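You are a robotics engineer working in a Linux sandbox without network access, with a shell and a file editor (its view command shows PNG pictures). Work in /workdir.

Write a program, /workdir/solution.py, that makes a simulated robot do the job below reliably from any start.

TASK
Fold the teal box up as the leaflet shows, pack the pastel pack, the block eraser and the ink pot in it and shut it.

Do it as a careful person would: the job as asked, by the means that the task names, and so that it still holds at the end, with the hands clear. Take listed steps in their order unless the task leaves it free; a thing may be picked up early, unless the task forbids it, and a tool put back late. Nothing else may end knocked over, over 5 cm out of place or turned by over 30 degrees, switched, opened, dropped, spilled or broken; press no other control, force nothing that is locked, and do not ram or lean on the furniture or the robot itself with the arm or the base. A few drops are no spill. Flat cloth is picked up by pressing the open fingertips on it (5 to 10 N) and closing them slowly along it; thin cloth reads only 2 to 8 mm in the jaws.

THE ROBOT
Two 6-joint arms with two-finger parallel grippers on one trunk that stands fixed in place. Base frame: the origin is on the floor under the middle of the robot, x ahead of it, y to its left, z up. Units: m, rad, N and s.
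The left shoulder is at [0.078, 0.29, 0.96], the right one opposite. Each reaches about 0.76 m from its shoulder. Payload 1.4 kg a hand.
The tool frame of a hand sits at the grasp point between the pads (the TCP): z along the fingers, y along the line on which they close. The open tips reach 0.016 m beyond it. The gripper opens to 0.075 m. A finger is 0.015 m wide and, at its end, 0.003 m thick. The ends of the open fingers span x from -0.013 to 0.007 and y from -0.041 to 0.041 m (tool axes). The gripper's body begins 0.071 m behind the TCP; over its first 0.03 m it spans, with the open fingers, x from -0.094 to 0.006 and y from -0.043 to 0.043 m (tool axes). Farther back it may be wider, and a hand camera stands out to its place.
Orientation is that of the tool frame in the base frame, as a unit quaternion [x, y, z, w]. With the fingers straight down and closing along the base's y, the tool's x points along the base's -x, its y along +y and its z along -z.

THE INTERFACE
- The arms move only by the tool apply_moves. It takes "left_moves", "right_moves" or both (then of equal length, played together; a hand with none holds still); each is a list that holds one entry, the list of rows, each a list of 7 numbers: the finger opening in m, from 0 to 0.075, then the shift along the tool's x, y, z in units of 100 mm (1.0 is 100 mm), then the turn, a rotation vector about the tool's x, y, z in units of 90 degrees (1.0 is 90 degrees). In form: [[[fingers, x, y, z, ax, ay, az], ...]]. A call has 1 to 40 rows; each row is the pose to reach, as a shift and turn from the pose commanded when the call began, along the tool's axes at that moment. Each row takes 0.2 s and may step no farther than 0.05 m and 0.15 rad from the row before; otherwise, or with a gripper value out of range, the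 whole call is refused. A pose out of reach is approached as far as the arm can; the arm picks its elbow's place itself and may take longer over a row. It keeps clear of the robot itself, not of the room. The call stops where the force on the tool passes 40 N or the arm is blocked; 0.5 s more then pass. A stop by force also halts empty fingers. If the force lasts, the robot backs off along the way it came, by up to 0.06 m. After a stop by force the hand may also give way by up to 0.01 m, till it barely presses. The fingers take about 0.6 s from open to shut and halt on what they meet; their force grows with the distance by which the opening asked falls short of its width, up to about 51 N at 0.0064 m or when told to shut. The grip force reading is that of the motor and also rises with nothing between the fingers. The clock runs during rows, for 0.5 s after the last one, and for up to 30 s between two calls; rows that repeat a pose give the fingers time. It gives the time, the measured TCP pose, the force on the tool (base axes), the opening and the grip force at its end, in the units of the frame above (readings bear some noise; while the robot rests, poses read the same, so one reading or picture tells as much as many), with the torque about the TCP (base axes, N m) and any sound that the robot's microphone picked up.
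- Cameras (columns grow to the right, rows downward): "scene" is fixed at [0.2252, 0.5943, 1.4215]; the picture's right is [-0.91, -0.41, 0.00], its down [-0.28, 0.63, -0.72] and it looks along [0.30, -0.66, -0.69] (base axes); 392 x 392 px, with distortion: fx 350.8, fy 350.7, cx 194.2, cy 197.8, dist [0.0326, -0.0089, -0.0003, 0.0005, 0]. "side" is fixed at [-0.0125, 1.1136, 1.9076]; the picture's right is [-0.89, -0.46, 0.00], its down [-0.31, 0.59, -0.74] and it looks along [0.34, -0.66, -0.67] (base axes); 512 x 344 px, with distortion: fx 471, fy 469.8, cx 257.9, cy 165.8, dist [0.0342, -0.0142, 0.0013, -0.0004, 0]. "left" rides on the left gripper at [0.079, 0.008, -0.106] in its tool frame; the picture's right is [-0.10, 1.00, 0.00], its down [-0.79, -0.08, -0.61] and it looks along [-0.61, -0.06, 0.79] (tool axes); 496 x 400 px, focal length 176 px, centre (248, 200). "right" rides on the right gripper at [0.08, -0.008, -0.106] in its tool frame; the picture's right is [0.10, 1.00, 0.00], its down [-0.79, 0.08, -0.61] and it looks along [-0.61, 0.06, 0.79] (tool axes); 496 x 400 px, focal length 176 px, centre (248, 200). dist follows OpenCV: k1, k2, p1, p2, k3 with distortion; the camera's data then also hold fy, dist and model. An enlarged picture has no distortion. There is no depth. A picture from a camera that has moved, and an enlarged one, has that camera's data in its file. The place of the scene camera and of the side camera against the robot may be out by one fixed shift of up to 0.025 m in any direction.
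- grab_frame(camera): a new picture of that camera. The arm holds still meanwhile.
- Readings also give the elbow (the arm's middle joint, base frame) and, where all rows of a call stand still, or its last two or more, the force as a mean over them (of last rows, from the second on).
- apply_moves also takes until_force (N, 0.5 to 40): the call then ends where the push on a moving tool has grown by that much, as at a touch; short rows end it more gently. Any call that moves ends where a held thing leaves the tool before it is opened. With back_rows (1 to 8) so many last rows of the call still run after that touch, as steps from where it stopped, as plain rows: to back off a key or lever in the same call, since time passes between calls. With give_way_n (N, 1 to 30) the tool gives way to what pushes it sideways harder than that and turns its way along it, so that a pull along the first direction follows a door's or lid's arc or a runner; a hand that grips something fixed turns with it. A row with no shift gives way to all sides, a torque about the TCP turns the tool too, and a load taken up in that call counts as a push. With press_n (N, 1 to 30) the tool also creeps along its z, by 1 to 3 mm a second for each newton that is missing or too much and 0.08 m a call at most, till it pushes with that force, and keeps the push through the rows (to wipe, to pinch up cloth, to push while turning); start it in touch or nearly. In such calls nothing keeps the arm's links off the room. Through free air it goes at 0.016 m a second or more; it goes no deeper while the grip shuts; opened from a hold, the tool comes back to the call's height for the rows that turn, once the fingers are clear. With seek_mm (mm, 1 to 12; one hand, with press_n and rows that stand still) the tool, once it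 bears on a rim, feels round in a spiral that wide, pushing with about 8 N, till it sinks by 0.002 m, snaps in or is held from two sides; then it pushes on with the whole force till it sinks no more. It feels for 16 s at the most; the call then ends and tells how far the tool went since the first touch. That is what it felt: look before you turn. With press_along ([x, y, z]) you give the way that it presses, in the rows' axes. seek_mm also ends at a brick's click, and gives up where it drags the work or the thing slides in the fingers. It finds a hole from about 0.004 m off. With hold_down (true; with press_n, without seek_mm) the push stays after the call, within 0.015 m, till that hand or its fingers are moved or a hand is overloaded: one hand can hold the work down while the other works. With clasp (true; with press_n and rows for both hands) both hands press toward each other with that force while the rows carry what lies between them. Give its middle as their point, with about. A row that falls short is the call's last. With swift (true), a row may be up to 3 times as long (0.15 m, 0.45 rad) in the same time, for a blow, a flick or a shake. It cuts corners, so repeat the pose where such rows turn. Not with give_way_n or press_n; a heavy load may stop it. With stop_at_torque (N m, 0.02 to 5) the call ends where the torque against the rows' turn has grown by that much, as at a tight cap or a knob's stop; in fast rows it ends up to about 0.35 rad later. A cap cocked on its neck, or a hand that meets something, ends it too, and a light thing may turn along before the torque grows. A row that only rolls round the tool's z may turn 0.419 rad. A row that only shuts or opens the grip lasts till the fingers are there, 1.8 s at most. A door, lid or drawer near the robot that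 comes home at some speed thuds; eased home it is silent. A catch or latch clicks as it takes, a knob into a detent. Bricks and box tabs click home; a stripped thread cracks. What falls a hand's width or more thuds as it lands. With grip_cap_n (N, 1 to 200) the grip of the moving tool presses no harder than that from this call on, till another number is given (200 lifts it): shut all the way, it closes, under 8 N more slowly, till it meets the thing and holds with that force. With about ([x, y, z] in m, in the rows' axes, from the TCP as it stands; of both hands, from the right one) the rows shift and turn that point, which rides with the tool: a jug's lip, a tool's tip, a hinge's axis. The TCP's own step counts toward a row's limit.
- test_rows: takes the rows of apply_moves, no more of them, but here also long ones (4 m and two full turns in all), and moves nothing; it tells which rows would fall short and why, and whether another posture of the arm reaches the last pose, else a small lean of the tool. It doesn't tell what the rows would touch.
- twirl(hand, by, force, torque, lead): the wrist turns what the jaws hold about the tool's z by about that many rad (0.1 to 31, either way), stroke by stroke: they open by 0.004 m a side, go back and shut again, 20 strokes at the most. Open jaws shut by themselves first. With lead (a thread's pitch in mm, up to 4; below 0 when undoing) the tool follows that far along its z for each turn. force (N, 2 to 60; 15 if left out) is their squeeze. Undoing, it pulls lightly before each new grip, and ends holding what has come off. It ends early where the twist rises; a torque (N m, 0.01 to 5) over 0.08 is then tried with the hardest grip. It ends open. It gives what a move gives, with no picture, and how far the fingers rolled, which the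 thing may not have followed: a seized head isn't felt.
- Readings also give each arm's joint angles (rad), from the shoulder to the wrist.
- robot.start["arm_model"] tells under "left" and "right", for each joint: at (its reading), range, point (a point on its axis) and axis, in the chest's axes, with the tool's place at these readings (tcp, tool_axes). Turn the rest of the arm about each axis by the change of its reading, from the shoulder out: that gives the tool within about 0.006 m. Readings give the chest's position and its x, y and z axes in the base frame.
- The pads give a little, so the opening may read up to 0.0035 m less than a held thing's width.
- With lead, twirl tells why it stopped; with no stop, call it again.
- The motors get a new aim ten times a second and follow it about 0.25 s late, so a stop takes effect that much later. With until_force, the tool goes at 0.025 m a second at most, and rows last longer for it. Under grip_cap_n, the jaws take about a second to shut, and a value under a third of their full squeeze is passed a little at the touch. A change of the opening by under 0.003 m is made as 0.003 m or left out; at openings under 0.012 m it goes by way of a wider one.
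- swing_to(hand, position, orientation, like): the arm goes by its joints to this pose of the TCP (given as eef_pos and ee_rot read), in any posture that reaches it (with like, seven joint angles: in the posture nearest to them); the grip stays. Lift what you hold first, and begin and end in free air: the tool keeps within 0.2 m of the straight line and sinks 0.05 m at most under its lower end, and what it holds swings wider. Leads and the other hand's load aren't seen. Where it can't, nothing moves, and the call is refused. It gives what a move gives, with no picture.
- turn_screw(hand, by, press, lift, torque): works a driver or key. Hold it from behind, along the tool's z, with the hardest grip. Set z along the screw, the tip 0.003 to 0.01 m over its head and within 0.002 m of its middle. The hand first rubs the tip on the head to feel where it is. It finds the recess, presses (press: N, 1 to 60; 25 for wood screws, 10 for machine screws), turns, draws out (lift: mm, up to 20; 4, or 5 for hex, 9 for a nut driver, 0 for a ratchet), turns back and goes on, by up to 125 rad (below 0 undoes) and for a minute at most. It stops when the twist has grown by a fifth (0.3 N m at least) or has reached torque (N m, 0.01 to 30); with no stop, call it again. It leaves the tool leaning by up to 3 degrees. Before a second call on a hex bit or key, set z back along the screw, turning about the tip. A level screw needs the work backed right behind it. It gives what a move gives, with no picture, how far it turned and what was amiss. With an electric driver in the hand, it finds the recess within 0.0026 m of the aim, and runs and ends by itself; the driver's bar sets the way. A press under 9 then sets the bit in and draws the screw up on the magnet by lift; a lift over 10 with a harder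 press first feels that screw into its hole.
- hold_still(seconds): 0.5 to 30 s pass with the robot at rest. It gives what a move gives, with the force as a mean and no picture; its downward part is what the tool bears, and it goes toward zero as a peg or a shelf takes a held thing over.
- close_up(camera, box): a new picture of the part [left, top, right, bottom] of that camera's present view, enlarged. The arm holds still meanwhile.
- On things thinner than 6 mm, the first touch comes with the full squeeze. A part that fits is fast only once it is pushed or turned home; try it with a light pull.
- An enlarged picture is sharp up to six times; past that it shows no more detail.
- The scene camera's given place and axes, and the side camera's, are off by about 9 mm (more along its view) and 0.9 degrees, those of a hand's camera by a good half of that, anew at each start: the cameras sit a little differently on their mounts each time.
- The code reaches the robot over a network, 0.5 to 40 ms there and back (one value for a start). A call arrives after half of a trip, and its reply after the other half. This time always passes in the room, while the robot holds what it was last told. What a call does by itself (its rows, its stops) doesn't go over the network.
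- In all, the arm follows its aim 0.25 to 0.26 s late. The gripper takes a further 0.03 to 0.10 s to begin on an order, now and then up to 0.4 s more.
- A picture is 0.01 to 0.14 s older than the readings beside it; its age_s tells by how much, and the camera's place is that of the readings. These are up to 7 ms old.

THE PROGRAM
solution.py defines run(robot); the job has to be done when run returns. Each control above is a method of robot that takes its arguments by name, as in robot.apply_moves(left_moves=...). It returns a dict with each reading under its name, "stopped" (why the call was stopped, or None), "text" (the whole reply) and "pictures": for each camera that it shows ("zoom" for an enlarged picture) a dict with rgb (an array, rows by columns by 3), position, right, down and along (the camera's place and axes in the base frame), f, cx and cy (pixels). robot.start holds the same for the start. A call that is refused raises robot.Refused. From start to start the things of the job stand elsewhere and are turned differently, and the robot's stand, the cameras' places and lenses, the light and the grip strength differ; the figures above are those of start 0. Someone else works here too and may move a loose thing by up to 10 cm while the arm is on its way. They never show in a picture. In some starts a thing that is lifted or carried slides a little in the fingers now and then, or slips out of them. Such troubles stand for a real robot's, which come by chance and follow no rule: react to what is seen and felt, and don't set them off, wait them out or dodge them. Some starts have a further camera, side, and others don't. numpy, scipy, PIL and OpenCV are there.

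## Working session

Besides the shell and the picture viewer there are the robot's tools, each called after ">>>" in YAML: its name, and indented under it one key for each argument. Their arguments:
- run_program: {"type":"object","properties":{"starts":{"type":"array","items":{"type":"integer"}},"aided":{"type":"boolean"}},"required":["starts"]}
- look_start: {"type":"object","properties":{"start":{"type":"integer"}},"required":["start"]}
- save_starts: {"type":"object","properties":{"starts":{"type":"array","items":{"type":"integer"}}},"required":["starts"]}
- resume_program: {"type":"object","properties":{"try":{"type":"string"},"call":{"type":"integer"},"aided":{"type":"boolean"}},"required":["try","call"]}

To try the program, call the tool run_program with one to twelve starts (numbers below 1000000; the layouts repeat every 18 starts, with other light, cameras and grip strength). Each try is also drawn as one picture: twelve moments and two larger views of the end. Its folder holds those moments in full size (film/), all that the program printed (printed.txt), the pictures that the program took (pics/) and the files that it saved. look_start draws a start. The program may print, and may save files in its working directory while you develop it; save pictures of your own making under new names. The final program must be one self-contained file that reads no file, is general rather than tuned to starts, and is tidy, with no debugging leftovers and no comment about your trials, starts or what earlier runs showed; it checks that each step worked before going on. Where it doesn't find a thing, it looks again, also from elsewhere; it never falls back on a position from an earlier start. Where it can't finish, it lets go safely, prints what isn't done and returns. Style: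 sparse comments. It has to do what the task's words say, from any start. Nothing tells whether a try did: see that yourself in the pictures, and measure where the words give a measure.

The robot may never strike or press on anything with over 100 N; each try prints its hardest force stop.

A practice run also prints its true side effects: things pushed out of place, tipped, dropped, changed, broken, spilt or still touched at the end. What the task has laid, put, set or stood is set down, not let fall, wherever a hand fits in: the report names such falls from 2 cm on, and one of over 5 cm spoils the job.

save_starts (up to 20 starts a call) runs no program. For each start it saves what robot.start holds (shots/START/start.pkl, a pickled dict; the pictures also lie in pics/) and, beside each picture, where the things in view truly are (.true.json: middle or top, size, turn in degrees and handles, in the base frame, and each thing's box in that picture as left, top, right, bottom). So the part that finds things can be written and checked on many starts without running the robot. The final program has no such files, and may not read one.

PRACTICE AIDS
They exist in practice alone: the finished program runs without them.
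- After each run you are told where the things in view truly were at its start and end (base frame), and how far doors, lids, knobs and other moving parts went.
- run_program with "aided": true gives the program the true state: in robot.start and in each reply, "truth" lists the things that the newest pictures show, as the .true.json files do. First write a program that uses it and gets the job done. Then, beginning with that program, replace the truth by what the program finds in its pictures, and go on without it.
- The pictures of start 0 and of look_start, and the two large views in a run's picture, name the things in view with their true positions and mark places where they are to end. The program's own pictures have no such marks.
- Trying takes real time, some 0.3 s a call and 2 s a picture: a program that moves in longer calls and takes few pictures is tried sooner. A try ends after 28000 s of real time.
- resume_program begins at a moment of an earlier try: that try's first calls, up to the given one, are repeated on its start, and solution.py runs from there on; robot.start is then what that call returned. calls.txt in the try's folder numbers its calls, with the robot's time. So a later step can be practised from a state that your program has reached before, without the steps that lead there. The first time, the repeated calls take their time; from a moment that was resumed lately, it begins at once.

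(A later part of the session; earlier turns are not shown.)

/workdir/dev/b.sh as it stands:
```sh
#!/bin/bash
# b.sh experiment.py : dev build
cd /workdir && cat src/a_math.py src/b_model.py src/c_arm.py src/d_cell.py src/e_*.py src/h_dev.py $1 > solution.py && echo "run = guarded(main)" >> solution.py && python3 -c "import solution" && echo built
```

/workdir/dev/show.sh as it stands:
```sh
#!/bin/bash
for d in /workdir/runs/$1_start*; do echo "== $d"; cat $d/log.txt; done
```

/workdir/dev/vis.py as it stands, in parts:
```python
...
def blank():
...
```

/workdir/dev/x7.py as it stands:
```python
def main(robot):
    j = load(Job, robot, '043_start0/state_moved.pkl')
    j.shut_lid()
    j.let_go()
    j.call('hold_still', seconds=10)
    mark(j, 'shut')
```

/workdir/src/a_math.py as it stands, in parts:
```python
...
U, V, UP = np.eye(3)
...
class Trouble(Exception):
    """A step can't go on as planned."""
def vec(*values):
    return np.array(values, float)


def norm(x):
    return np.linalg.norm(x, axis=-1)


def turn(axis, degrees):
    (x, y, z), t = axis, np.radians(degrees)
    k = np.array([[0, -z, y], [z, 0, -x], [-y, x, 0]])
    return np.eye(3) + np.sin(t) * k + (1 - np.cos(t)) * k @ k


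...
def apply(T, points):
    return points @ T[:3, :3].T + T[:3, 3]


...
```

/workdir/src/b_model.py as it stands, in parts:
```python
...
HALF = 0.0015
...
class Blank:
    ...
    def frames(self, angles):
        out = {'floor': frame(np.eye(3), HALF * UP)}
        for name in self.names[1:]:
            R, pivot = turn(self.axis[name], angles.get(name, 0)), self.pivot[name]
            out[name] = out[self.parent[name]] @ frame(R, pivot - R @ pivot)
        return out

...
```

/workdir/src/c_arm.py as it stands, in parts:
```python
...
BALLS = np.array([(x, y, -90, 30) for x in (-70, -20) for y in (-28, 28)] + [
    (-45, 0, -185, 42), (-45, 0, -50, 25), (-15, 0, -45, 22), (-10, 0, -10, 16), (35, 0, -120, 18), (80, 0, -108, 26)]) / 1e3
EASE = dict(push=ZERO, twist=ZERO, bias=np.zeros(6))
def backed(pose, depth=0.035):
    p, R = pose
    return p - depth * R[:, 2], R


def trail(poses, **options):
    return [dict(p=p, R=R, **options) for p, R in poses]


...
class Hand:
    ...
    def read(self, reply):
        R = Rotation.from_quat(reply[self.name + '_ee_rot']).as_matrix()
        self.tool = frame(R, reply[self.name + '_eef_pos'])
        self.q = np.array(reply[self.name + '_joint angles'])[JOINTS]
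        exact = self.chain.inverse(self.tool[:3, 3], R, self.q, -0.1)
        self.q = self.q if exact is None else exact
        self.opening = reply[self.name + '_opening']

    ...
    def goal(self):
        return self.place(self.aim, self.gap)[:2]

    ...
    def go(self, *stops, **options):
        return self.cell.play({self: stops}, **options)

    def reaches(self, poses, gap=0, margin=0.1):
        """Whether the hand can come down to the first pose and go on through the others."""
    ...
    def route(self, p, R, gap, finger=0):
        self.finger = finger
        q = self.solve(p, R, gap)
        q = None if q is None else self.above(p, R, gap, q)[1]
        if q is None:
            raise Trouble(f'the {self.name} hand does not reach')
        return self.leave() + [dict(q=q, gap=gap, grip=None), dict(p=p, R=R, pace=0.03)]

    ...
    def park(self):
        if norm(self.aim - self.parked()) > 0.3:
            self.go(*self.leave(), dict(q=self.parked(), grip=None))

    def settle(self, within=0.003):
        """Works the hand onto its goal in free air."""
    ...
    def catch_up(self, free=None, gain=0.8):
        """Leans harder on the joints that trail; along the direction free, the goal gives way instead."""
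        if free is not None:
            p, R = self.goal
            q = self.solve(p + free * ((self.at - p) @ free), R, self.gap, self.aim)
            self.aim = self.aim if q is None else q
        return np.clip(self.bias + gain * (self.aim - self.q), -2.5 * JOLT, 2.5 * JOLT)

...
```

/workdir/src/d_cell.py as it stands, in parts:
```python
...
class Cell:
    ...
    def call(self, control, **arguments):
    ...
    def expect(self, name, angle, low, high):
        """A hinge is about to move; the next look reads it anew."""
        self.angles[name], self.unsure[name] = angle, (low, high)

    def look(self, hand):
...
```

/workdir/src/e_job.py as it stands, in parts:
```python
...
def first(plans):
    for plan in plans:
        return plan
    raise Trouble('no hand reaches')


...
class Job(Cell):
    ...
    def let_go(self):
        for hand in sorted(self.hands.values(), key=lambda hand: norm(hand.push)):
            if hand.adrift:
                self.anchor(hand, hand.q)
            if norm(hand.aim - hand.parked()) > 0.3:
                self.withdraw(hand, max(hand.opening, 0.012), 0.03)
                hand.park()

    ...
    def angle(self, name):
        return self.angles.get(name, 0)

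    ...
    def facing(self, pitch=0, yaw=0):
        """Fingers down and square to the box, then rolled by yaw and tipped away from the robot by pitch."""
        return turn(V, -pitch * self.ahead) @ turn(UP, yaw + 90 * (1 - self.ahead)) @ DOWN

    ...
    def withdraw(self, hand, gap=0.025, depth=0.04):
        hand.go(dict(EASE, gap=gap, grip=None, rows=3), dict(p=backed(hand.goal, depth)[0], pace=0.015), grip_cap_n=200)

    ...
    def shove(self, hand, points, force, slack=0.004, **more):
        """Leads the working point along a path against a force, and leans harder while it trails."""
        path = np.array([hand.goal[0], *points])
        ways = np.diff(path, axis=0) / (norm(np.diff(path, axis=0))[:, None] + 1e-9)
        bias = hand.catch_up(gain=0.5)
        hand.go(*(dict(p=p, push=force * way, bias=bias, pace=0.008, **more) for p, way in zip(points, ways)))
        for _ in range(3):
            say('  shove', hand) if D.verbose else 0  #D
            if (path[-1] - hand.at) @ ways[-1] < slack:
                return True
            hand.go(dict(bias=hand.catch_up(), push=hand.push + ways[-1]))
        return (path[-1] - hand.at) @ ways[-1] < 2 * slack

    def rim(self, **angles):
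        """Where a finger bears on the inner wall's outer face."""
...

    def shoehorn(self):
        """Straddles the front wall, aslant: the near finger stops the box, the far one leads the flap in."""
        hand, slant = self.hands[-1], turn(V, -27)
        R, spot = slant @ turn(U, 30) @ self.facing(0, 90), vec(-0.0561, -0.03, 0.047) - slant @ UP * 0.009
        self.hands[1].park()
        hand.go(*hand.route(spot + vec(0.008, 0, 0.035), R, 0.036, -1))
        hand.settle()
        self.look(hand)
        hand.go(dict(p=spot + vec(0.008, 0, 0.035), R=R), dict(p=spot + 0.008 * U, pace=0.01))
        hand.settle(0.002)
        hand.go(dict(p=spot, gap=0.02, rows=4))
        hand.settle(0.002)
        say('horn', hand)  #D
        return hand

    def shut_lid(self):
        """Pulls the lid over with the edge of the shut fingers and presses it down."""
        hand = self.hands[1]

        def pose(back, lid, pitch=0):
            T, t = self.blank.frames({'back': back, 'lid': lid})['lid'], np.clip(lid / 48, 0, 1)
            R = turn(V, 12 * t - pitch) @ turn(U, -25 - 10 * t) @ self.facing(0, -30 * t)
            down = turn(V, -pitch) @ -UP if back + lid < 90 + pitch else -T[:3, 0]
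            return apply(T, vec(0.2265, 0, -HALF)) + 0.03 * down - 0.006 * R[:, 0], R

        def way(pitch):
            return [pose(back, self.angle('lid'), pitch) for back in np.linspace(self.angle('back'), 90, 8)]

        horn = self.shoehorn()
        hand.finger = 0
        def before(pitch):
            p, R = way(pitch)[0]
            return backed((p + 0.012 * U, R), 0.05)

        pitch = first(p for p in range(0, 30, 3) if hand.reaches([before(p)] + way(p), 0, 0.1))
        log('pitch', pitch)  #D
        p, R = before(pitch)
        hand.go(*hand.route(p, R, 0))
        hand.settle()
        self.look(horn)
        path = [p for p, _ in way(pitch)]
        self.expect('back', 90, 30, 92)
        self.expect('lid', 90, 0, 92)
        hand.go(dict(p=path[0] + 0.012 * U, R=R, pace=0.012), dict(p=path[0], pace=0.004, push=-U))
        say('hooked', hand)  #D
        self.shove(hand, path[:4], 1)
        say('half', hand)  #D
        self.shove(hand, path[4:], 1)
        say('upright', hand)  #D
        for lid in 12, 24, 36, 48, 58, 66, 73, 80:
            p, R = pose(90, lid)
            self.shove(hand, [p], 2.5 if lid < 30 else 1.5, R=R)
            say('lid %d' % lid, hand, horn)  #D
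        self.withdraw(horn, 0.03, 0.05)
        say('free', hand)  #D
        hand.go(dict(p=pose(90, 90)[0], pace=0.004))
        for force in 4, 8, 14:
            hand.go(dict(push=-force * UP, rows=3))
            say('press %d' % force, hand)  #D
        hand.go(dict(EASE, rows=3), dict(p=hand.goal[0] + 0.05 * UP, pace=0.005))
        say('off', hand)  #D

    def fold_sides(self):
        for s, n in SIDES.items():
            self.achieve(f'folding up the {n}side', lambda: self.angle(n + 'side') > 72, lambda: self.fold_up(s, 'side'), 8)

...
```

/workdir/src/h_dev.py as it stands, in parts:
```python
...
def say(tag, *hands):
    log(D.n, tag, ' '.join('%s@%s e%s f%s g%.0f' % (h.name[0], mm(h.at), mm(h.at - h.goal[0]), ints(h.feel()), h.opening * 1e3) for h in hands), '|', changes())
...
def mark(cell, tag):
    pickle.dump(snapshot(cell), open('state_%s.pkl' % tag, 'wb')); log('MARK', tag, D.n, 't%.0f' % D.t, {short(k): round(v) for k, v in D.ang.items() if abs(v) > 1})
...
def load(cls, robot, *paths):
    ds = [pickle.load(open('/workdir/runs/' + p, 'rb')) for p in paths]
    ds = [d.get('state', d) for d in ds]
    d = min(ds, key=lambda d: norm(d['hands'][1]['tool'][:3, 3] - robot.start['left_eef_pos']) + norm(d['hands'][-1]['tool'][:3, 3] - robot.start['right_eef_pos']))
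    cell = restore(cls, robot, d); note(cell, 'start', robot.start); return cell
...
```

>>> resume_program:
  try: "043_start0"
  call: 304
  aided: true

```text
start 0: the program ran to its end; ended at 691 s after 47 calls; force stops 0; side effects: none; picture: runs/044_start0/film.png
truly, at the start (base frame, m): teal box middle [0.411, 0.104, 0.741], turned -85.0 degrees; pastel pack middle [0.433, -0.11, 0.748], turned -36.0 degrees; teal box inside top [0.413, 0.104, 0.743], turned -85.0 degrees; block eraser middle [0.319, -0.12, 0.748], turned 38.0 degrees; ink pot middle [0.638, -0.056, 0.755], turned 167.0 degrees; teal box wall top middle [0.301, 0.094, 0.741], turned to -0.0 degrees (shut 90.0, open 0.0); teal box front wall middle [0.326, 0.096, 0.741], turned to -0.0 degrees (shut 90.0, open 0.0); teal box inner wall middle [0.276, 0.092, 0.741], turned to 0.0 degrees (shut 90.0, open 0.0); teal box left front ear middle [0.313, 0.219, 0.741], turned to -0.0 degrees (shut 90.0, open 0.0); teal box right front ear middle [0.334, -0.026, 0.741], turned to -0.0 degrees (shut 90.0, open 0.0); teal box left side middle [0.4, 0.227, 0.741], turned to 0.0 degrees (shut 90.0, open 0.0); teal box right side middle [0.422, -0.019, 0.741], turned to 0.0 degrees (shut 90.0, open 0.0); teal box back wall middle [0.496, 0.111, 0.741], turned to -0.0 degrees (shut 90.0, open 0.0); teal box left back ear middle [0.485, 0.234, 0.741], turned to 0.0 degrees (shut 90.0, open 0.0); teal box right back ear middle [0.506, -0.011, 0.741], turned to 0.0 degrees (shut 90.0, open 0.0); teal box lid middle [0.577, 0.118, 0.741], turned to -0.0 degrees (shut 90.0, open 0.0)
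truly, at the end (base frame, m): teal box middle [0.247, 0.099, 0.741], turned -42.0 degrees; pastel pack middle [0.433, -0.11, 0.748], turned -36.0 degrees; teal box inside top [0.249, 0.1, 0.743], turned -42.0 degrees; block eraser middle [0.319, -0.12, 0.748], turned 38.0 degrees; ink pot middle [0.638, -0.056, 0.755], turned 167.0 degrees; teal box left lid wing middle [0.261, 0.257, 0.828], turned to 90.7 degrees (shut 90.0, open 0.0); teal box lid flap middle [0.36, 0.222, 0.871], turned to 79.4 degrees (shut 90.0, open 0.0); teal box lid middle [0.339, 0.199, 0.815], turned to -0.1 degrees (shut 90.0, open 0.0); folded red t-shirt middle [0.445, 0.42, 0.771], turned -89.0 degrees; teal box left back ear middle [0.232, 0.197, 0.763], turned to 87.2 degrees (shut 90.0, open 0.0); folded red t-shirt middle [0.455, 0.424, 0.75], turned -91.0 degrees; teal box left side middle [0.172, 0.167, 0.763], turned to 89.0 degrees (shut 90.0, open 0.0); teal box back wall middle [0.301, 0.157, 0.757], turned to 45.8 degrees (shut 90.0, open 0.0); teal box right lid wing middle [0.402, 0.129, 0.827], turned to 103.1 degrees (shut 90.0, open 0.0); teal box right back ear middle [0.347, 0.092, 0.763], turned to 86.5 degrees (shut 90.0, open 0.0); teal box wall top middle [0.206, 0.054, 0.785], turned to 80.0 degrees (shut 90.0, open 0.0)
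truly, parts that move: teal box wall top turns from 90 (shut) to 0 (open) degrees: -0 at the start, -0 to 80 on the way, 80 at the end; teal box front wall turns from 90 (shut) to 0 (open) degrees: -0 at the start, -0 to 90.6 on the way, 89.4 at the end; teal box inner wall turns from 90 (shut) to 0 (open) degrees: 0 at the start, 0 to 98.9 on the way, 98.9 at the end; teal box left front ear turns from 90 (shut) to 0 (open) degrees: -0 at the start, -0 to -0 on the way, -0 at the end; teal box right front ear turns from 90 (shut) to 0 (open) degrees: -0 at the start, -0 to 90.2 on the way, 89.5 at the end; teal box left side turns from 90 (shut) to 0 (open) degrees: 0 at the start, 0 to 89.4 on the way, 89 at the end; teal box right side turns from 90 (shut) to 0 (open) degrees: 0 at the start, 0 to 89.2 on the way, 88.8 at the end; teal box back wall turns from 90 (shut) to 0 (open) degrees: -0 at the start, -0 to 91.5 on the way, 45.8 at the end
```

```bash
cd /workdir && dev/show.sh 044; ls runs/044_start0/film
```

```text
== /workdir/runs/044_start0
310 look r 113 0.82 top 89(80) inner 89(99) | box 0.354 0.119 3 t0 top 80 front 89 inner 99 LFE 90 RFE 90 LS 89 RS 89 back 35 LBE 87 RBE 86 LW 91 RW 103 flap 79
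312 horn r@-51,-29,39 e1,1,0 f0,0,1 g20 | 
pitch 12
314 look r 135 0.83 top 89(80) inner 89(99) | 
315 hooked l@202,1,60 e-7,1,-7 f0,0,1 g0 | box 0.352 0.118 3 t0 back 38
316 half l@165,-1,113 e4,-1,1 f-1,0,1 g0 | box 0.352 0.118 4 t0 back 56 lid 2
317 upright l@74,0,138 e-1,0,3 f-1,0,-1 g0 | box 0.351 0.119 5 t0 back 86 RBE 89 lid 7
318 lid 12 l@45,0,130 e-8,1,-3 f-1,0,1 g0 r@-53,-34,37 e-1,-2,-1 f1,1,0 g21 | box 0.349 0.129 14 t39 back 71 LBE 88 RBE 88 lid 2
319 lid 24 l@33,-2,127 e-2,0,0 f-1,0,0 g0 r@-55,-39,33 e-3,-7,-4 f1,1,-1 g21 | box 0.345 0.126 16 t40 back 76
321 lid 36 l@20,-3,118 e2,-1,0 f-2,1,0 g0 r@-58,-42,31 e-6,-10,-7 f2,2,-1 g21 | box 0.339 0.126 19 t39 back 89 LBE 90 RBE 90
325 lid 48 l@11,-4,116 e7,-2,9 f-9,-4,-13 g0 r@-61,-43,29 e-9,-11,-9 f3,2,-2 g21 | box 0.334 0.126 20 t40 back 92 LBE 110 RBE 110
329 lid 58 l@12,-2,98 e18,1,4 f-10,-3,-13 g0 r@-72,-44,24 e-19,-12,-13 f5,3,-3 g21 | box 0.322 0.121 18 t39 front 91
333 lid 66 l@23,-5,85 e34,-2,2 f-11,-3,-10 g0 r@-72,-44,25 e-20,-12,-12 f6,3,-4 g21 | box 0.322 0.121 18 t36 LBE 92 RBE 92
337 lid 73 l@23,-6,66 e39,-3,-7 f-12,-2,-5 g0 r@-75,-40,30 e-23,-8,-8 f8,4,-7 g21 | box 0.321 0.120 14 t24 lid 6
339 lid 80 l@19,-4,54 e37,-2,-8 f-11,-3,-4 g0 r@-81,-44,26 e-29,-12,-12 f9,5,-7 g21 | box 0.310 0.117 17 t17 lid 5
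340 free l@-28,1,45 e-10,4,-17 f-6,-2,0 g0 | box 0.262 0.090 37 t9 front 89 back 80 LBE 89 RBE 89 lid 0
342 press 4 l@-34,2,30 e-14,4,-17 f-4,-2,-1 g0 | box 0.260 0.088 38 t9 back 74 lid 2
343 press 8 l@-37,4,24 e-17,6,-23 f-4,-1,-3 g0 | box 0.260 0.089 39 t9
   >> 344 stopped in row 3 (right hand): the held thing left the tool; the commanded pose is now the measured one
345 press 14 l@-51,14,7 e-31,17,-40 f-2,0,-1 g0 | box 0.260 0.090 39 t11 back 76
346 off l@-23,-3,95 e-4,-1,-2 f1,1,1 g0 | box 0.270 0.096 36 t38 back 52 LBE 87 RBE 87
MARK shut 351 t691 {'top': 80, 'front': 89, 'inner': 99, 'LFE': 90, 'RFE': 90, 'LS': 89, 'RS': 89, 'back': 46, 'LBE': 87, 'RBE': 86, 'LW': 91, 'RW': 103, 'flap': 79}
00_604s.png
01_604s.png
02_638s.png
03_638s.png
04_638s.png
05_638s.png
06_673s.png
07_673s.png
08_673s.png
09_673s.png
10_691s.png
11_691s.png
```

```bash
cd /workdir
python3 - <<'E'
s = open('src/e_job.py').read()
a = s.index('    def shoehorn(self):'); b = s.index('    def fold_sides(self):')
new = '''    def shut_lid(self):
        """One hand pulls the lid over; the other pins the floor at first, then serves the flap as a shoehorn."""
        hand, horn = self.hands[1], self.hands[-1]

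        def pose(back, lid, pitch=0):
            T, t = self.blank.frames({'back': back, 'lid': lid})['lid'], np.clip(lid / 48, 0, 1)
            R = turn(V, 12 * t - pitch) @ turn(U, -25 - 10 * t) @ self.facing(0, -30 * t)
            down = turn(V, -pitch) @ -UP if back + lid < 90 + pitch else -T[:3, 0]
            return apply(T, vec(0.2265, 0.01, -HALF)) + 0.03 * down - 0.006 * R[:, 0], R

        def way(pitch):
            poses = [pose(back, self.angle('lid'), pitch) for back in np.linspace(self.angle('back'), 90, 8)]
            return [backed((poses[0][0] + 0.012 * U, poses[0][1]), 0.05)] + poses

        def lower(*angles):
            for lid in angles:
                p, R = pose(90, lid)
                self.shove(hand, [p], 2.5 if lid < 30 else 1.5, R=R)
                say('lid %d' % lid, hand, horn)  #D

        slant = turn(V, -26)
        R, pin = slant @ turn(U, 30) @ self.facing(0, 90), vec(-0.012, -0.04, 0.006)
        horn.finger = hand.finger = 0
        hand.park()
        horn.go(*horn.route(pin + 0.03 * UP, R, 0))
        horn.settle()
        self.look(horn)
        horn.go(dict(p=pin, R=R, pace=0.012), dict(push=-18 * UP))
        pitch = first(p for p in range(0, 30, 3) if hand.reaches(way(p), 0, 0.1))
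        hand.go(*hand.route(*way(pitch)[0], 0))
        hand.settle()
        self.look(horn)
        path = [p for p, _ in way(pitch)[1:]]
        self.expect('back', 90, 30, 92)
        self.expect('lid', 90, 0, 92)
        hand.go(dict(p=path[0] + 0.012 * U, pace=0.012), dict(p=path[0], pace=0.004, push=-U))
        self.shove(hand, path, 1)
        say('upright', hand)  #D
        lower(12, 24, 36, 48)
        spot = vec(-0.0561, -0.04, 0.047) - slant @ UP * 0.007
        horn.go(EASE, dict(p=spot + 0.007 * U, pace=0.008))
        horn.go(dict(p=spot + 0.003 * U, push=-0.5 * U))
        horn.settle(0.002)
        say('horn', hand, horn)  #D
        lower(58, 66, 73, 79)
        self.withdraw(horn, 0, 0.05)
        say('free', hand)  #D
        hand.go(dict(p=pose(90, 90)[0], pace=0.004))
        for force in 4, 8, 14:
            hand.go(dict(push=-force * UP, rows=3))
            say('press %d' % force, hand)  #D
        hand.go(dict(EASE, rows=3), dict(p=hand.goal[0] + 0.05 * UP, pace=0.005))
        say('off', hand)  #D

'''
s = s[:a] + new + s[b:]
s = s.replace('''                return True
            hand.go(dict(bias=hand.catch_up(), push=hand.push + ways[-1]))
''', '''                return True
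            if norm(path[-1] - hand.at) > 0.022:
                raise Trouble('the hand is held back')
            hand.go(dict(bias=hand.catch_up(), push=hand.push + ways[-1]))
''')
open('src/e_job.py', 'w').write(s)
E
dev/b.sh dev/x7.py
```

```text
built
```

>>> resume_program:
  try: "043_start0"
  call: 304
  aided: true

```text
start 0: the program ran to its end; ended at 656 s after 21 calls; force stops 0; side effects: kit box is still touched; kit box lid is still touched; kit box roll is still touched; kit box right dust is still touched; picture: runs/045_start0/film.png
truly, at the start (base frame, m): teal box middle [0.411, 0.104, 0.741], turned -85.0 degrees; pastel pack middle [0.433, -0.11, 0.748], turned -36.0 degrees; teal box inside top [0.413, 0.104, 0.743], turned -85.0 degrees; block eraser middle [0.319, -0.12, 0.748], turned 38.0 degrees; ink pot middle [0.638, -0.056, 0.755], turned 167.0 degrees; teal box wall top middle [0.301, 0.094, 0.741], turned to -0.0 degrees (shut 90.0, open 0.0); teal box front wall middle [0.326, 0.096, 0.741], turned to -0.0 degrees (shut 90.0, open 0.0); teal box inner wall middle [0.276, 0.092, 0.741], turned to 0.0 degrees (shut 90.0, open 0.0); teal box left front ear middle [0.313, 0.219, 0.741], turned to -0.0 degrees (shut 90.0, open 0.0); teal box right front ear middle [0.334, -0.026, 0.741], turned to -0.0 degrees (shut 90.0, open 0.0); teal box left side middle [0.4, 0.227, 0.741], turned to 0.0 degrees (shut 90.0, open 0.0); teal box right side middle [0.422, -0.019, 0.741], turned to 0.0 degrees (shut 90.0, open 0.0); teal box back wall middle [0.496, 0.111, 0.741], turned to -0.0 degrees (shut 90.0, open 0.0); teal box left back ear middle [0.485, 0.234, 0.741], turned to 0.0 degrees (shut 90.0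, open 0.0); teal box right back ear middle [0.506, -0.011, 0.741], turned to 0.0 degrees (shut 90.0, open 0.0); teal box lid middle [0.577, 0.118, 0.741], turned to -0.0 degrees (shut 90.0, open 0.0)
truly, at the end (base frame, m): teal box middle [0.354, 0.119, 0.741], turned -87.0 degrees; pastel pack middle [0.433, -0.11, 0.748], turned -36.0 degrees; teal box inside top [0.355, 0.119, 0.743], turned -87.0 degrees; block eraser middle [0.319, -0.12, 0.748], turned 38.0 degrees; ink pot middle [0.638, -0.056, 0.755], turned 167.0 degrees; teal box lid middle [0.386, 0.12, 0.835], turned to 31.0 degrees (shut 90.0, open 0.0); teal box lid flap middle [0.339, 0.118, 0.879], turned to 79.6 degrees (shut 90.0, open 0.0); teal box right side middle [0.358, 0.017, 0.763], turned to 89.2 degrees (shut 90.0, open 0.0); teal box inner wall middle [0.296, 0.116, 0.764], turned to 96.3 degrees (shut 90.0, open 0.0); teal box front wall middle [0.289, 0.116, 0.763], turned to 89.3 degrees (shut 90.0, open 0.0); teal box wall top middle [0.293, 0.116, 0.785], turned to 82.6 degrees (shut 90.0, open 0.0); teal box right back ear middle [0.418, 0.044, 0.763], turned to 90.1 degrees (shut 90.0, open 0.0); teal box right lid wing middle [0.376, 0.026, 0.829], turned to 103.3 degrees (shut 90.0, open 0.0); teal box left lid wing middle [0.367, 0.216, 0.829], turned to 90.7 degrees (shut 90.0, open 0.0); teal box back wall middle [0.417, 0.122, 0.763], turned to 90.6 degrees (shut 90.0, open 0.0); teal box left back ear middle [0.411, 0.199, 0.763], turned to 90.1 degrees (shut 90.0, open 0.0)
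truly, parts that move: teal box wall top turns from 90 (shut) to 0 (open) degrees: -0 at the start, -0 to 82.6 on the way, 82.6 at the end; teal box front wall turns from 90 (shut) to 0 (open) degrees: -0 at the start, -0 to 89.4 on the way, 89.3 at the end; teal box inner wall turns from 90 (shut) to 0 (open) degrees: 0 at the start, 0 to 98.9 on the way, 96.3 at the end; teal box left front ear turns from 90 (shut) to 0 (open) degrees: -0 at the start, -0 to -0 on the way, -0 at the end; teal box right front ear turns from 90 (shut) to 0 (open) degrees: -0 at the start, -0 to 89.5 on the way, 89.5 at the end; teal box left side turns from 90 (shut) to 0 (open) degrees: 0 at the start, 0 to 89.4 on the way, 89.4 at the end; teal box right side turns from 90 (shut) to 0 (open) degrees: 0 at the start, 0 to 89.2 on the way, 89.2 at the end; teal box back wall turns from 90 (shut) to 0 (open) degrees: -0 at the start, -0 to 90.6 on the way, 90.6 at the end
```

```bash
cd /workdir && dev/show.sh 045
```

```text
== /workdir/runs/045_start0
310 look r 169 0.67 top 89(80) inner 89(99) | box 0.354 0.119 3 t0 top 80 front 89 inner 99 LFE 90 RFE 90 LS 89 RS 89 back 35 LBE 87 RBE 86 LW 91 RW 103 flap 79
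316 look r 149 0.66 top 89(83) inner 89(96) | top 83 inner 96
318 upright l@79,11,136 e2,1,1 f-1,0,0 g0 | back 86 LBE 89 RBE 89 lid 7
319 lid 12 l@51,9,131 e-2,0,-1 f-2,0,1 g0 r@-12,-41,7 e-7,-5,-8 f1,0,-17 g0 | back 91 lid 14
320 lid 24 l@36,7,127 e1,-1,0 f-2,1,0 g0 r@-12,-41,7 e-7,-5,-8 f1,0,-17 g0 | lid 23
324 lid 36 l@25,8,119 e6,0,1 f-7,1,-3 g0 r@-12,-41,7 e-7,-5,-8 f1,0,-17 g0 | lid 31
TROUBLE the hand is held back 325 
```

```bash
cd /workdir && python3 - <<'E'
s = open('src/e_job.py').read()
a = s.index('    def shut_lid(self):'); b = s.index('    def fold_sides(self):')
new = '''    def lid_pose(self, back, lid, pitch=0):
        """The shut fingers' edge round the lid's corner, or their tip on its back."""
        T, t = self.blank.frames({'back': back, 'lid': lid})['lid'], np.clip(lid / 48, 0, 1)
        R = turn(V, 12 * t - pitch) @ turn(U, -25 - 10 * t) @ self.facing(0, -30 * t)
        down = turn(V, -pitch) @ -UP if back + lid < 90 + pitch else -T[:3, 0]
        return apply(T, vec(0.2265, 0, -HALF)) + 0.03 * down - 0.006 * R[:, 0], R

    def hook_lid(self):
        """Pulls the lid upright with the left hand. Returns the way it came."""
        hand = self.hands[1]

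        def way(pitch):
            lid = self.angle('lid')
            poses = [self.lid_pose(back, lid, pitch) for back in np.linspace(self.angle('back'), 90 - lid, 8)]
            behind = poses[0][0] + 0.012 * U, poses[0][1]
            return [backed(behind, 0.05), behind] + poses

        hand.finger = 0
        pitch = first(p for p in range(0, 30, 3) if hand.reaches(way(p), 0, 0.1))
        hand.go(*hand.route(*way(pitch)[0], 0))
        hand.settle()
        self.look(self.hands[-1])
        poses = way(pitch)
        self.expect('back', 50, 25, 92)
        self.expect('lid', 8, 0, 92)
        hand.go(dict(p=poses[1][0], pace=0.012), dict(p=poses[2][0], pace=0.004, push=-U))
        self.shove(hand, [p for p, _ in poses[3:]], 1)
        say('upright', hand)  #D
        return poses

    def lower_lid(self, force, *angles):
        for lid in angles:
            p, R = self.lid_pose(90, lid)
            self.shove(self.hands[1], [p], force, R=R)
            say('lid %d' % lid, *self.hands.values())  #D

    def crease_lid(self):
        """Breaks the lid's crease, which would tip a box that is not pinned down."""
        hand, holder = self.hands[1], self.hands[-1]
        R, spot = turn(V, -25) @ turn(U, 24) @ self.facing(0, 90), vec(-0.006, -0.04, 0.006)
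        hand.park()
        holder.go(*holder.route(spot + 0.03 * UP, R, 0))
        holder.settle()
        self.look(holder)
        holder.go(dict(p=spot, R=R, pace=0.012), dict(push=-16 * UP))
        poses = self.hook_lid()
        self.lower_lid(2.5, 12, 25)
        hand.go(EASE, *trail(poses[::-1], pace=0.015))
        hand.park()
        self.withdraw(holder, 0, 0.07)
        self.look(holder)

    def shut_lid(self):
        """The right hand straddles the front wall aslant: its near finger stops the box, the far one leads the flap in."""
        hand, horn, slant = self.hands[1], self.hands[-1], turn(V, -27)
        R, spot = slant @ turn(U, 30) @ self.facing(0, 90), vec(-0.0561, -0.03, 0.047) - slant @ UP * 0.008
        hand.park()
        horn.go(*horn.route(spot + vec(0.008, 0, 0.035), R, 0.036, -1))
        horn.settle()
        self.look(horn)
        horn.go(dict(p=spot + vec(0.008, 0, 0.035), R=R), dict(p=spot + 0.008 * U, pace=0.01))
        horn.settle(0.002)
        horn.go(dict(p=spot, gap=0.019, rows=4))
        horn.settle(0.002)
        self.hook_lid()
        self.lower_lid(1.5, 12, 24, 36, 48, 58, 66, 73, 79)
        self.withdraw(horn, 0.019, 0.05)
        say('free', hand)  #D
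        hand.go(dict(p=self.lid_pose(90, 90)[0], pace=0.004))
        for force in 4, 8, 14:
            hand.go(dict(push=-force * UP, rows=3))
            say('press %d' % force, hand)  #D
        hand.go(dict(EASE, rows=3), dict(p=hand.goal[0] + 0.05 * UP, pace=0.005))
        say('off', hand)  #D

'''
s = s[:a] + new + s[b:]
open('src/e_job.py', 'w').write(s)
E
cat > dev/x7.py <<'E'
def main(robot):
    j = load(Job, robot, '043_start0/state_moved.pkl')
    j.crease_lid()
    mark(j, 'creased')
    j.shut_lid()
    j.let_go()
    j.call('hold_still', seconds=10)
    mark(j, 'shut')
E
dev/b.sh dev/x7.py
```

```text
built
```

>>> resume_program:
  try: "043_start0"
  call: 304
  aided: true

```text
start 0: the program ran to its end; ended at 696 s after 45 calls; force stops 0; side effects: kit box front is still touched; kit box back is still touched; kit box lid is still touched; picture: runs/046_start0/film.png
truly, at the start (base frame, m): teal box middle [0.411, 0.104, 0.741], turned -85.0 degrees; pastel pack middle [0.433, -0.11, 0.748], turned -36.0 degrees; teal box inside top [0.413, 0.104, 0.743], turned -85.0 degrees; block eraser middle [0.319, -0.12, 0.748], turned 38.0 degrees; ink pot middle [0.638, -0.056, 0.755], turned 167.0 degrees; teal box wall top middle [0.301, 0.094, 0.741], turned to -0.0 degrees (shut 90.0, open 0.0); teal box front wall middle [0.326, 0.096, 0.741], turned to -0.0 degrees (shut 90.0, open 0.0); teal box inner wall middle [0.276, 0.092, 0.741], turned to 0.0 degrees (shut 90.0, open 0.0); teal box left front ear middle [0.313, 0.219, 0.741], turned to -0.0 degrees (shut 90.0, open 0.0); teal box right front ear middle [0.334, -0.026, 0.741], turned to -0.0 degrees (shut 90.0, open 0.0); teal box left side middle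 [0.4, 0.227, 0.741], turned to 0.0 degrees (shut 90.0, open 0.0); teal box right side middle [0.422, -0.019, 0.741], turned to 0.0 degrees (shut 90.0, open 0.0); teal box back wall middle [0.496, 0.111, 0.741], turned to -0.0 degrees (shut 90.0, open 0.0); teal box left back ear middle [0.485, 0.234, 0.741], turned to 0.0 degrees (shut 90.0, open 0.0); teal box right back ear middle [0.506, -0.011, 0.741], turned to 0.0 degrees (shut 90.0, open 0.0); teal box lid middle [0.577, 0.118, 0.741], turned to -0.0 degrees (shut 90.0, open 0.0)
truly, at the end (base frame, m): teal box middle [0.323, 0.127, 0.776], turned -69.0 degrees; pastel pack middle [0.433, -0.11, 0.748], turned -36.0 degrees; teal box inside top [0.323, 0.127, 0.778], turned -69.0 degrees; block eraser middle [0.319, -0.12, 0.748], turned 38.0 degrees; ink pot middle [0.638, -0.056, 0.755], turned 167.0 degrees; teal box back wall middle [0.362, 0.142, 0.829], turned to 91.5 degrees (shut 90.0, open 0.0); teal box wall top middle [0.253, 0.101, 0.78], turned to 79.5 degrees (shut 90.0, open 0.0); teal box right front ear middle [0.291, 0.035, 0.762], turned to 90.0 degrees (shut 90.0, open 0.0); teal box inner wall middle [0.267, 0.106, 0.764], turned to 99.4 degrees (shut 90.0, open 0.0); teal box front wall middle [0.262, 0.104, 0.759], turned to 90.6 degrees (shut 90.0, open 0.0); teal box lid middle [0.312, 0.123, 0.889], turned to 9.9 degrees (shut 90.0, open 0.0); teal box right back ear middle [0.38, 0.064, 0.823], turned to 111.8 degrees (shut 90.0, open 0.0); teal box right side middle [0.348, 0.028, 0.794], turned to 88.7 degrees (shut 90.0, open 0.0); teal box right lid wing middle [0.333, 0.031, 0.88], turned to 103.2 degrees (shut 90.0, open 0.0); teal box left back ear middle [0.324, 0.212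, 0.823], turned to 111.8 degrees (shut 90.0, open 0.0); teal box lid flap middle [0.26, 0.103, 0.921], turned to 79.4 degrees (shut 90.0, open 0.0)
truly, parts that move: teal box wall top turns from 90 (shut) to 0 (open) degrees: -0 at the start, -0 to 80 on the way, 79.5 at the end; teal box front wall turns from 90 (shut) to 0 (open) degrees: -0 at the start, -0 to 90.6 on the way, 90.6 at the end; teal box inner wall turns from 90 (shut) to 0 (open) degrees: 0 at the start, 0 to 99.4 on the way, 99.4 at the end; teal box left front ear turns from 90 (shut) to 0 (open) degrees: -0 at the start, -0 to -0 on the way, -0 at the end; teal box right front ear turns from 90 (shut) to 0 (open) degrees: -0 at the start, -0 to 90 on the way, 90 at the end; teal box left side turns from 90 (shut) to 0 (open) degrees: 0 at the start, 0 to 89.4 on the way, 89.3 at the end; teal box right side turns from 90 (shut) to 0 (open) degrees: 0 at the start, 0 to 89.2 on the way, 88.7 at the end; teal box back wall turns from 90 (shut) to 0 (open) degrees: -0 at the start, -0 to 91.5 on the way, 91.5 at the end
```

```bash
cd /workdir && dev/show.sh 046
```

```text
== /workdir/runs/046_start0
310 look r 174 0.68 top 89(80) inner 89(99) | box 0.354 0.119 3 t0 top 80 front 89 inner 99 LFE 90 RFE 90 LS 89 RS 89 back 35 LBE 87 RBE 86 LW 91 RW 103 flap 79
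316 look r 156 0.68 top 89(80) inner 89(99) | 
318 upright l@78,1,138 e1,1,2 f0,0,1 g0 | back 86 LBE 89 RBE 89 lid 7
319 lid 12 l@51,-1,133 e-2,0,0 f-2,0,0 g0 r@-8,-41,6 e-7,-3,-6 f1,0,-15 g0 | back 91 lid 14
320 lid 25 l@34,-2,126 e0,-1,0 f-2,0,1 g0 r@-8,-41,6 e-7,-3,-6 f1,0,-15 g0 | lid 25
324 look r 208 0.77 top 89(80) inner 89(99) | back 46 LBE 87 RBE 86 lid 8
MARK creased 324 t663 {'top': 80, 'front': 89, 'inner': 99, 'LFE': 90, 'RFE': 90, 'LS': 89, 'RS': 89, 'back': 46, 'LBE': 87, 'RBE': 86, 'lid': 8, 'LW': 91, 'RW': 103, 'flap': 79}
329 look r 115 0.83 top 89(80) inner 89(99) LW 93(91) flap 77(79) | 
338 look r 145 0.81 top 89(80) inner 89(99) LW 93(91) flap 77(79) | 
340 upright l@84,0,137 e2,1,2 f0,-1,0 g0 | box 0.352 0.120 5 t2 back 76 RBE 88 lid 13
341 lid 12 l@50,0,132 e-3,1,0 f-1,0,0 g0 r@-53,-34,38 e-1,-3,-1 f1,0,0 g20 | box 0.349 0.131 15 t28 back 71 lid 12
343 lid 24 l@35,-2,125 e0,-1,-2 f-2,0,1 g0 r@-56,-38,35 e-5,-6,-5 f2,1,-1 g20 | box 0.343 0.131 19 t39 back 75 LBE 88 lid 10
344 lid 36 l@22,-1,118 e4,1,0 f-2,-1,0 g0 r@-59,-41,32 e-7,-10,-8 f2,1,-1 g20 | box 0.336 0.134 24 t39 back 88
348 lid 48 l@11,-6,116 e7,-4,10 f-9,-3,-13 g0 r@-64,-43,30 e-12,-12,-10 f3,2,-2 g20 | box 0.330 0.130 23 t40 back 92 LBE 111 RBE 111
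TROUBLE the hand is held back 349 box 0.323 0.127 21 t33 front 91
```

```bash
cd /workdir
python3 - <<'E'
s = open('src/e_job.py').read()
a = s.index('    def shut_lid(self):'); b = s.index("        self.withdraw(horn, 0.019, 0.05)")
new = '''    def shut_lid(self):
        """The right hand bears aslant on the front wall: its near finger holds the box, the far one leads the flap in."""
        hand, horn = self.hands[1], self.hands[-1]
        R, spot = turn(V, -27) @ turn(U, 24) @ self.facing(0, 90), vec(-0.0595, -0.035, 0.05)
        hand.park()
        horn.go(*horn.route(spot + 0.018 * UP, R, 0.004, 1))
        horn.settle(0.002)
        self.look(horn)
        horn.go(dict(p=spot + 0.008 * UP, R=R, pace=0.005))
        horn.settle(0.0015)
        say('over', horn)  #D
        horn.go(dict(p=spot, pace=0.004), dict(push=-8 * UP), dict(push=6 * U - 18 * UP, rows=4))
        say('horn', horn)  #D
        self.hook_lid()
        self.lower_lid(2.5, 12, 24)
        self.lower_lid(1.5, 36, 48, 58, 66, 73, 80)
'''
s = s[:a] + new + s[b:].replace("self.withdraw(horn, 0.019, 0.05)", "self.withdraw(horn, 0.004, 0.05)")
open('src/e_job.py', 'w').write(s)
E
cat > dev/x7.py <<'E'
def main(robot):
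    j = load(Job, robot, '043_start0/state_moved.pkl')
    j.shut_lid()
    j.let_go()
    j.call('hold_still', seconds=10)
    mark(j, 'shut')
E
dev/b.sh dev/x7.py
```

```text
built
```

>>> resume_program:
  try: "043_start0"
  call: 304
  aided: true

```text
start 0: the program ran to its end; ended at 687 s after 39 calls; force stops 0; side effects: kit box on the floor; picture: runs/047_start0/film.png
truly, at the start (base frame, m): teal box middle [0.411, 0.104, 0.741], turned -85.0 degrees; pastel pack middle [0.433, -0.11, 0.748], turned -36.0 degrees; teal box inside top [0.413, 0.104, 0.743], turned -85.0 degrees; block eraser middle [0.319, -0.12, 0.748], turned 38.0 degrees; ink pot middle [0.638, -0.056, 0.755], turned 167.0 degrees; teal box wall top middle [0.301, 0.094, 0.741], turned to -0.0 degrees (shut 90.0, open 0.0); teal box front wall middle [0.326, 0.096, 0.741], turned to -0.0 degrees (shut 90.0, open 0.0); teal box inner wall middle [0.276, 0.092, 0.741], turned to 0.0 degrees (shut 90.0, open 0.0); teal box left front ear middle [0.313, 0.219, 0.741], turned to -0.0 degrees (shut 90.0, open 0.0); teal box right front ear middle [0.334, -0.026, 0.741], turned to -0.0 degrees (shut 90.0, open 0.0); teal box left side middle [0.4, 0.227, 0.741], turned to 0.0 degrees (shut 90.0, open 0.0); teal box right side middle [0.422, -0.019, 0.741], turned to 0.0 degrees (shut 90.0, open 0.0); teal box back wall middle [0.496, 0.111, 0.741], turned to -0.0 degrees (shut 90.0, open 0.0); teal box left back ear middle [0.485, 0.234, 0.741], turned to 0.0 degrees (shut 90.0, open 0.0); teal box right back ear middle [0.506, -0.011, 0.741], turned to 0.0 degrees (shut 90.0, open 0.0); teal box lid middle [0.577, 0.118, 0.741], turned to -0.0 degrees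 (shut 90.0, open 0.0)
truly, at the end (base frame, m): teal box middle [0.599, 0.043, 0.001], turned -8.0 degrees; pastel pack middle [0.433, -0.11, 0.748], turned -36.0 degrees; teal box inside top [0.599, 0.045, 0.003], turned -8.0 degrees; block eraser middle [0.319, -0.12, 0.748], turned 38.0 degrees; ink pot middle [0.638, -0.056, 0.755], turned 167.0 degrees; folded red t-shirt middle [0.445, 0.42, 0.771], turned -89.0 degrees; folded red t-shirt middle [0.455, 0.424, 0.75], turned -91.0 degrees; painting t-shirt middle [0.517, 0.674, 0.766], its own corners (two of the hem, then the upper outer ends) [[0.535, 0.666, 0.741], [0.501, 0.725, 0.741], [0.479, 0.761, 0.745], [0.583, 0.601, 0.741]], the middle of its top edge [0.517, 0.789, 0.741], 24% lying open
truly, parts that move: teal box wall top turns from 90 (shut) to 0 (open) degrees: -0 at the start, -0 to 80.8 on the way, 80.8 at the end; teal box front wall turns from 90 (shut) to 0 (open) degrees: -0 at the start, -0 to 89.4 on the way, 89.4 at the end; teal box inner wall turns from 90 (shut) to 0 (open) degrees: 0 at the start, 0 to 98.9 on the way, 98.2 at the end; teal box left front ear turns from 90 (shut) to 0 (open) degrees: -0 at the start, -0 to -0 on the way, -0 at the end; teal box right front ear turns from 90 (shut) to 0 (open) degrees: -0 at the start, -0 to 89.5 on the way, 89.5 at the end; teal box left side turns from 90 (shut) to 0 (open) degrees: 0 at the start, 0 to 89.4 on the way, 89.4 at the end; teal box right side turns from 90 (shut) to 0 (open) degrees: 0 at the start, 0 to 89.2 on the way, 89 at the end; teal box back wall turns from 90 (shut) to 0 (open) degrees: -0 at the start, -0 to 80.7 on the way, 38.3 at the end
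```

```bash
cd /workdir && dev/show.sh 047
```

```text
== /workdir/runs/047_start0
310 look r 153 0.83 top 89(80) inner 89(99) | box 0.354 0.119 3 t0 top 80 front 89 inner 99 LFE 90 RFE 90 LS 89 RS 89 back 35 LBE 87 RBE 86 LW 91 RW 103 flap 79
314 over r@-60,-36,58 e-1,-1,0 f1,0,-1 g4 | 
315 horn r@-52,-49,33 e7,-14,-17 f0,-3,-9 g3 | box 0.352 0.118 2 t0
320 look r 166 0.76 top 89(81) inner 89(98) | 
323 upright l@74,-2,135 e-4,-2,-1 f-1,0,0 g0 | box 0.255 0.107 5 t0 back 48 lid 1
325 lid 12 l@54,-4,139 e1,-3,7 f-3,0,-4 g0 r@-65,-81,7 e-11,-47,-47 f-1,-3,-2 g4 | back 57 lid 3
326 lid 24 l@28,3,126 e-7,4,-1 f-2,-1,-4 g0 r@-65,-81,7 e-11,-47,-47 f-1,-3,-2 g4 | box 0.255 0.107 6 t0 back 66 RBE 88 lid 5
327 lid 36 l@17,3,114 e-1,5,-4 f-1,-1,-3 g0 r@-65,-81,7 e-11,-47,-47 f-1,-3,-2 g4 | back 70
328 lid 48 l@4,0,104 e0,2,-2 f-1,-1,-3 g0 r@-65,-81,7 e-11,-47,-47 f-1,-3,-2 g4 | back 74
329 lid 58 l@-5,-1,93 e0,2,-1 f-1,-1,-3 g0 r@-65,-81,7 e-11,-47,-47 f-1,-3,-2 g4 | back 76 LBE 88 lid 6
330 lid 66 l@-10,-2,82 e1,1,-2 f-1,-1,-3 g0 r@-65,-81,7 e-11,-47,-47 f-1,-3,-2 g4 | back 78 RBE 89
331 lid 73 l@-17,-2,66 e-1,0,-7 f0,0,0 g0 r@-65,-81,7 e-11,-47,-47 f-1,-3,-2 g4 | back 80
332 lid 80 l@-17,-3,60 e1,-1,-3 f0,0,-1 g0 r@-65,-81,7 e-11,-47,-47 f-1,-3,-2 g4 | 
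333 free l@-19,-4,59 e-1,-1,-4 f0,1,0 g0 | box 0.179 0.068 21 t25 back 40 LBE 87 RBE 86 lid 0 RW 99
335 press 4 l@-20,-2,38 e-1,1,-9 f0,1,0 g0 | box 0.178 0.069 21 t24
336 press 8 l@-20,5,27 e0,7,-20 f0,1,0 g0 | 
337 press 14 l@-20,16,12 e-1,18,-35 f0,1,0 g0 | 
338 off l@-21,-1,95 e-2,1,-2 f0,0,1 g0 | box 0.177 0.066 20 t25
   >> 342 heard: thud
MARK shut 343 t687 {'top': 81, 'front': 89, 'inner': 98, 'LFE': 90, 'RFE': 90, 'LS': 89, 'RS': 89, 'back': 38, 'LBE': 87, 'RBE': 86, 'LW': 91, 'RW': 96, 'flap': 80}
```

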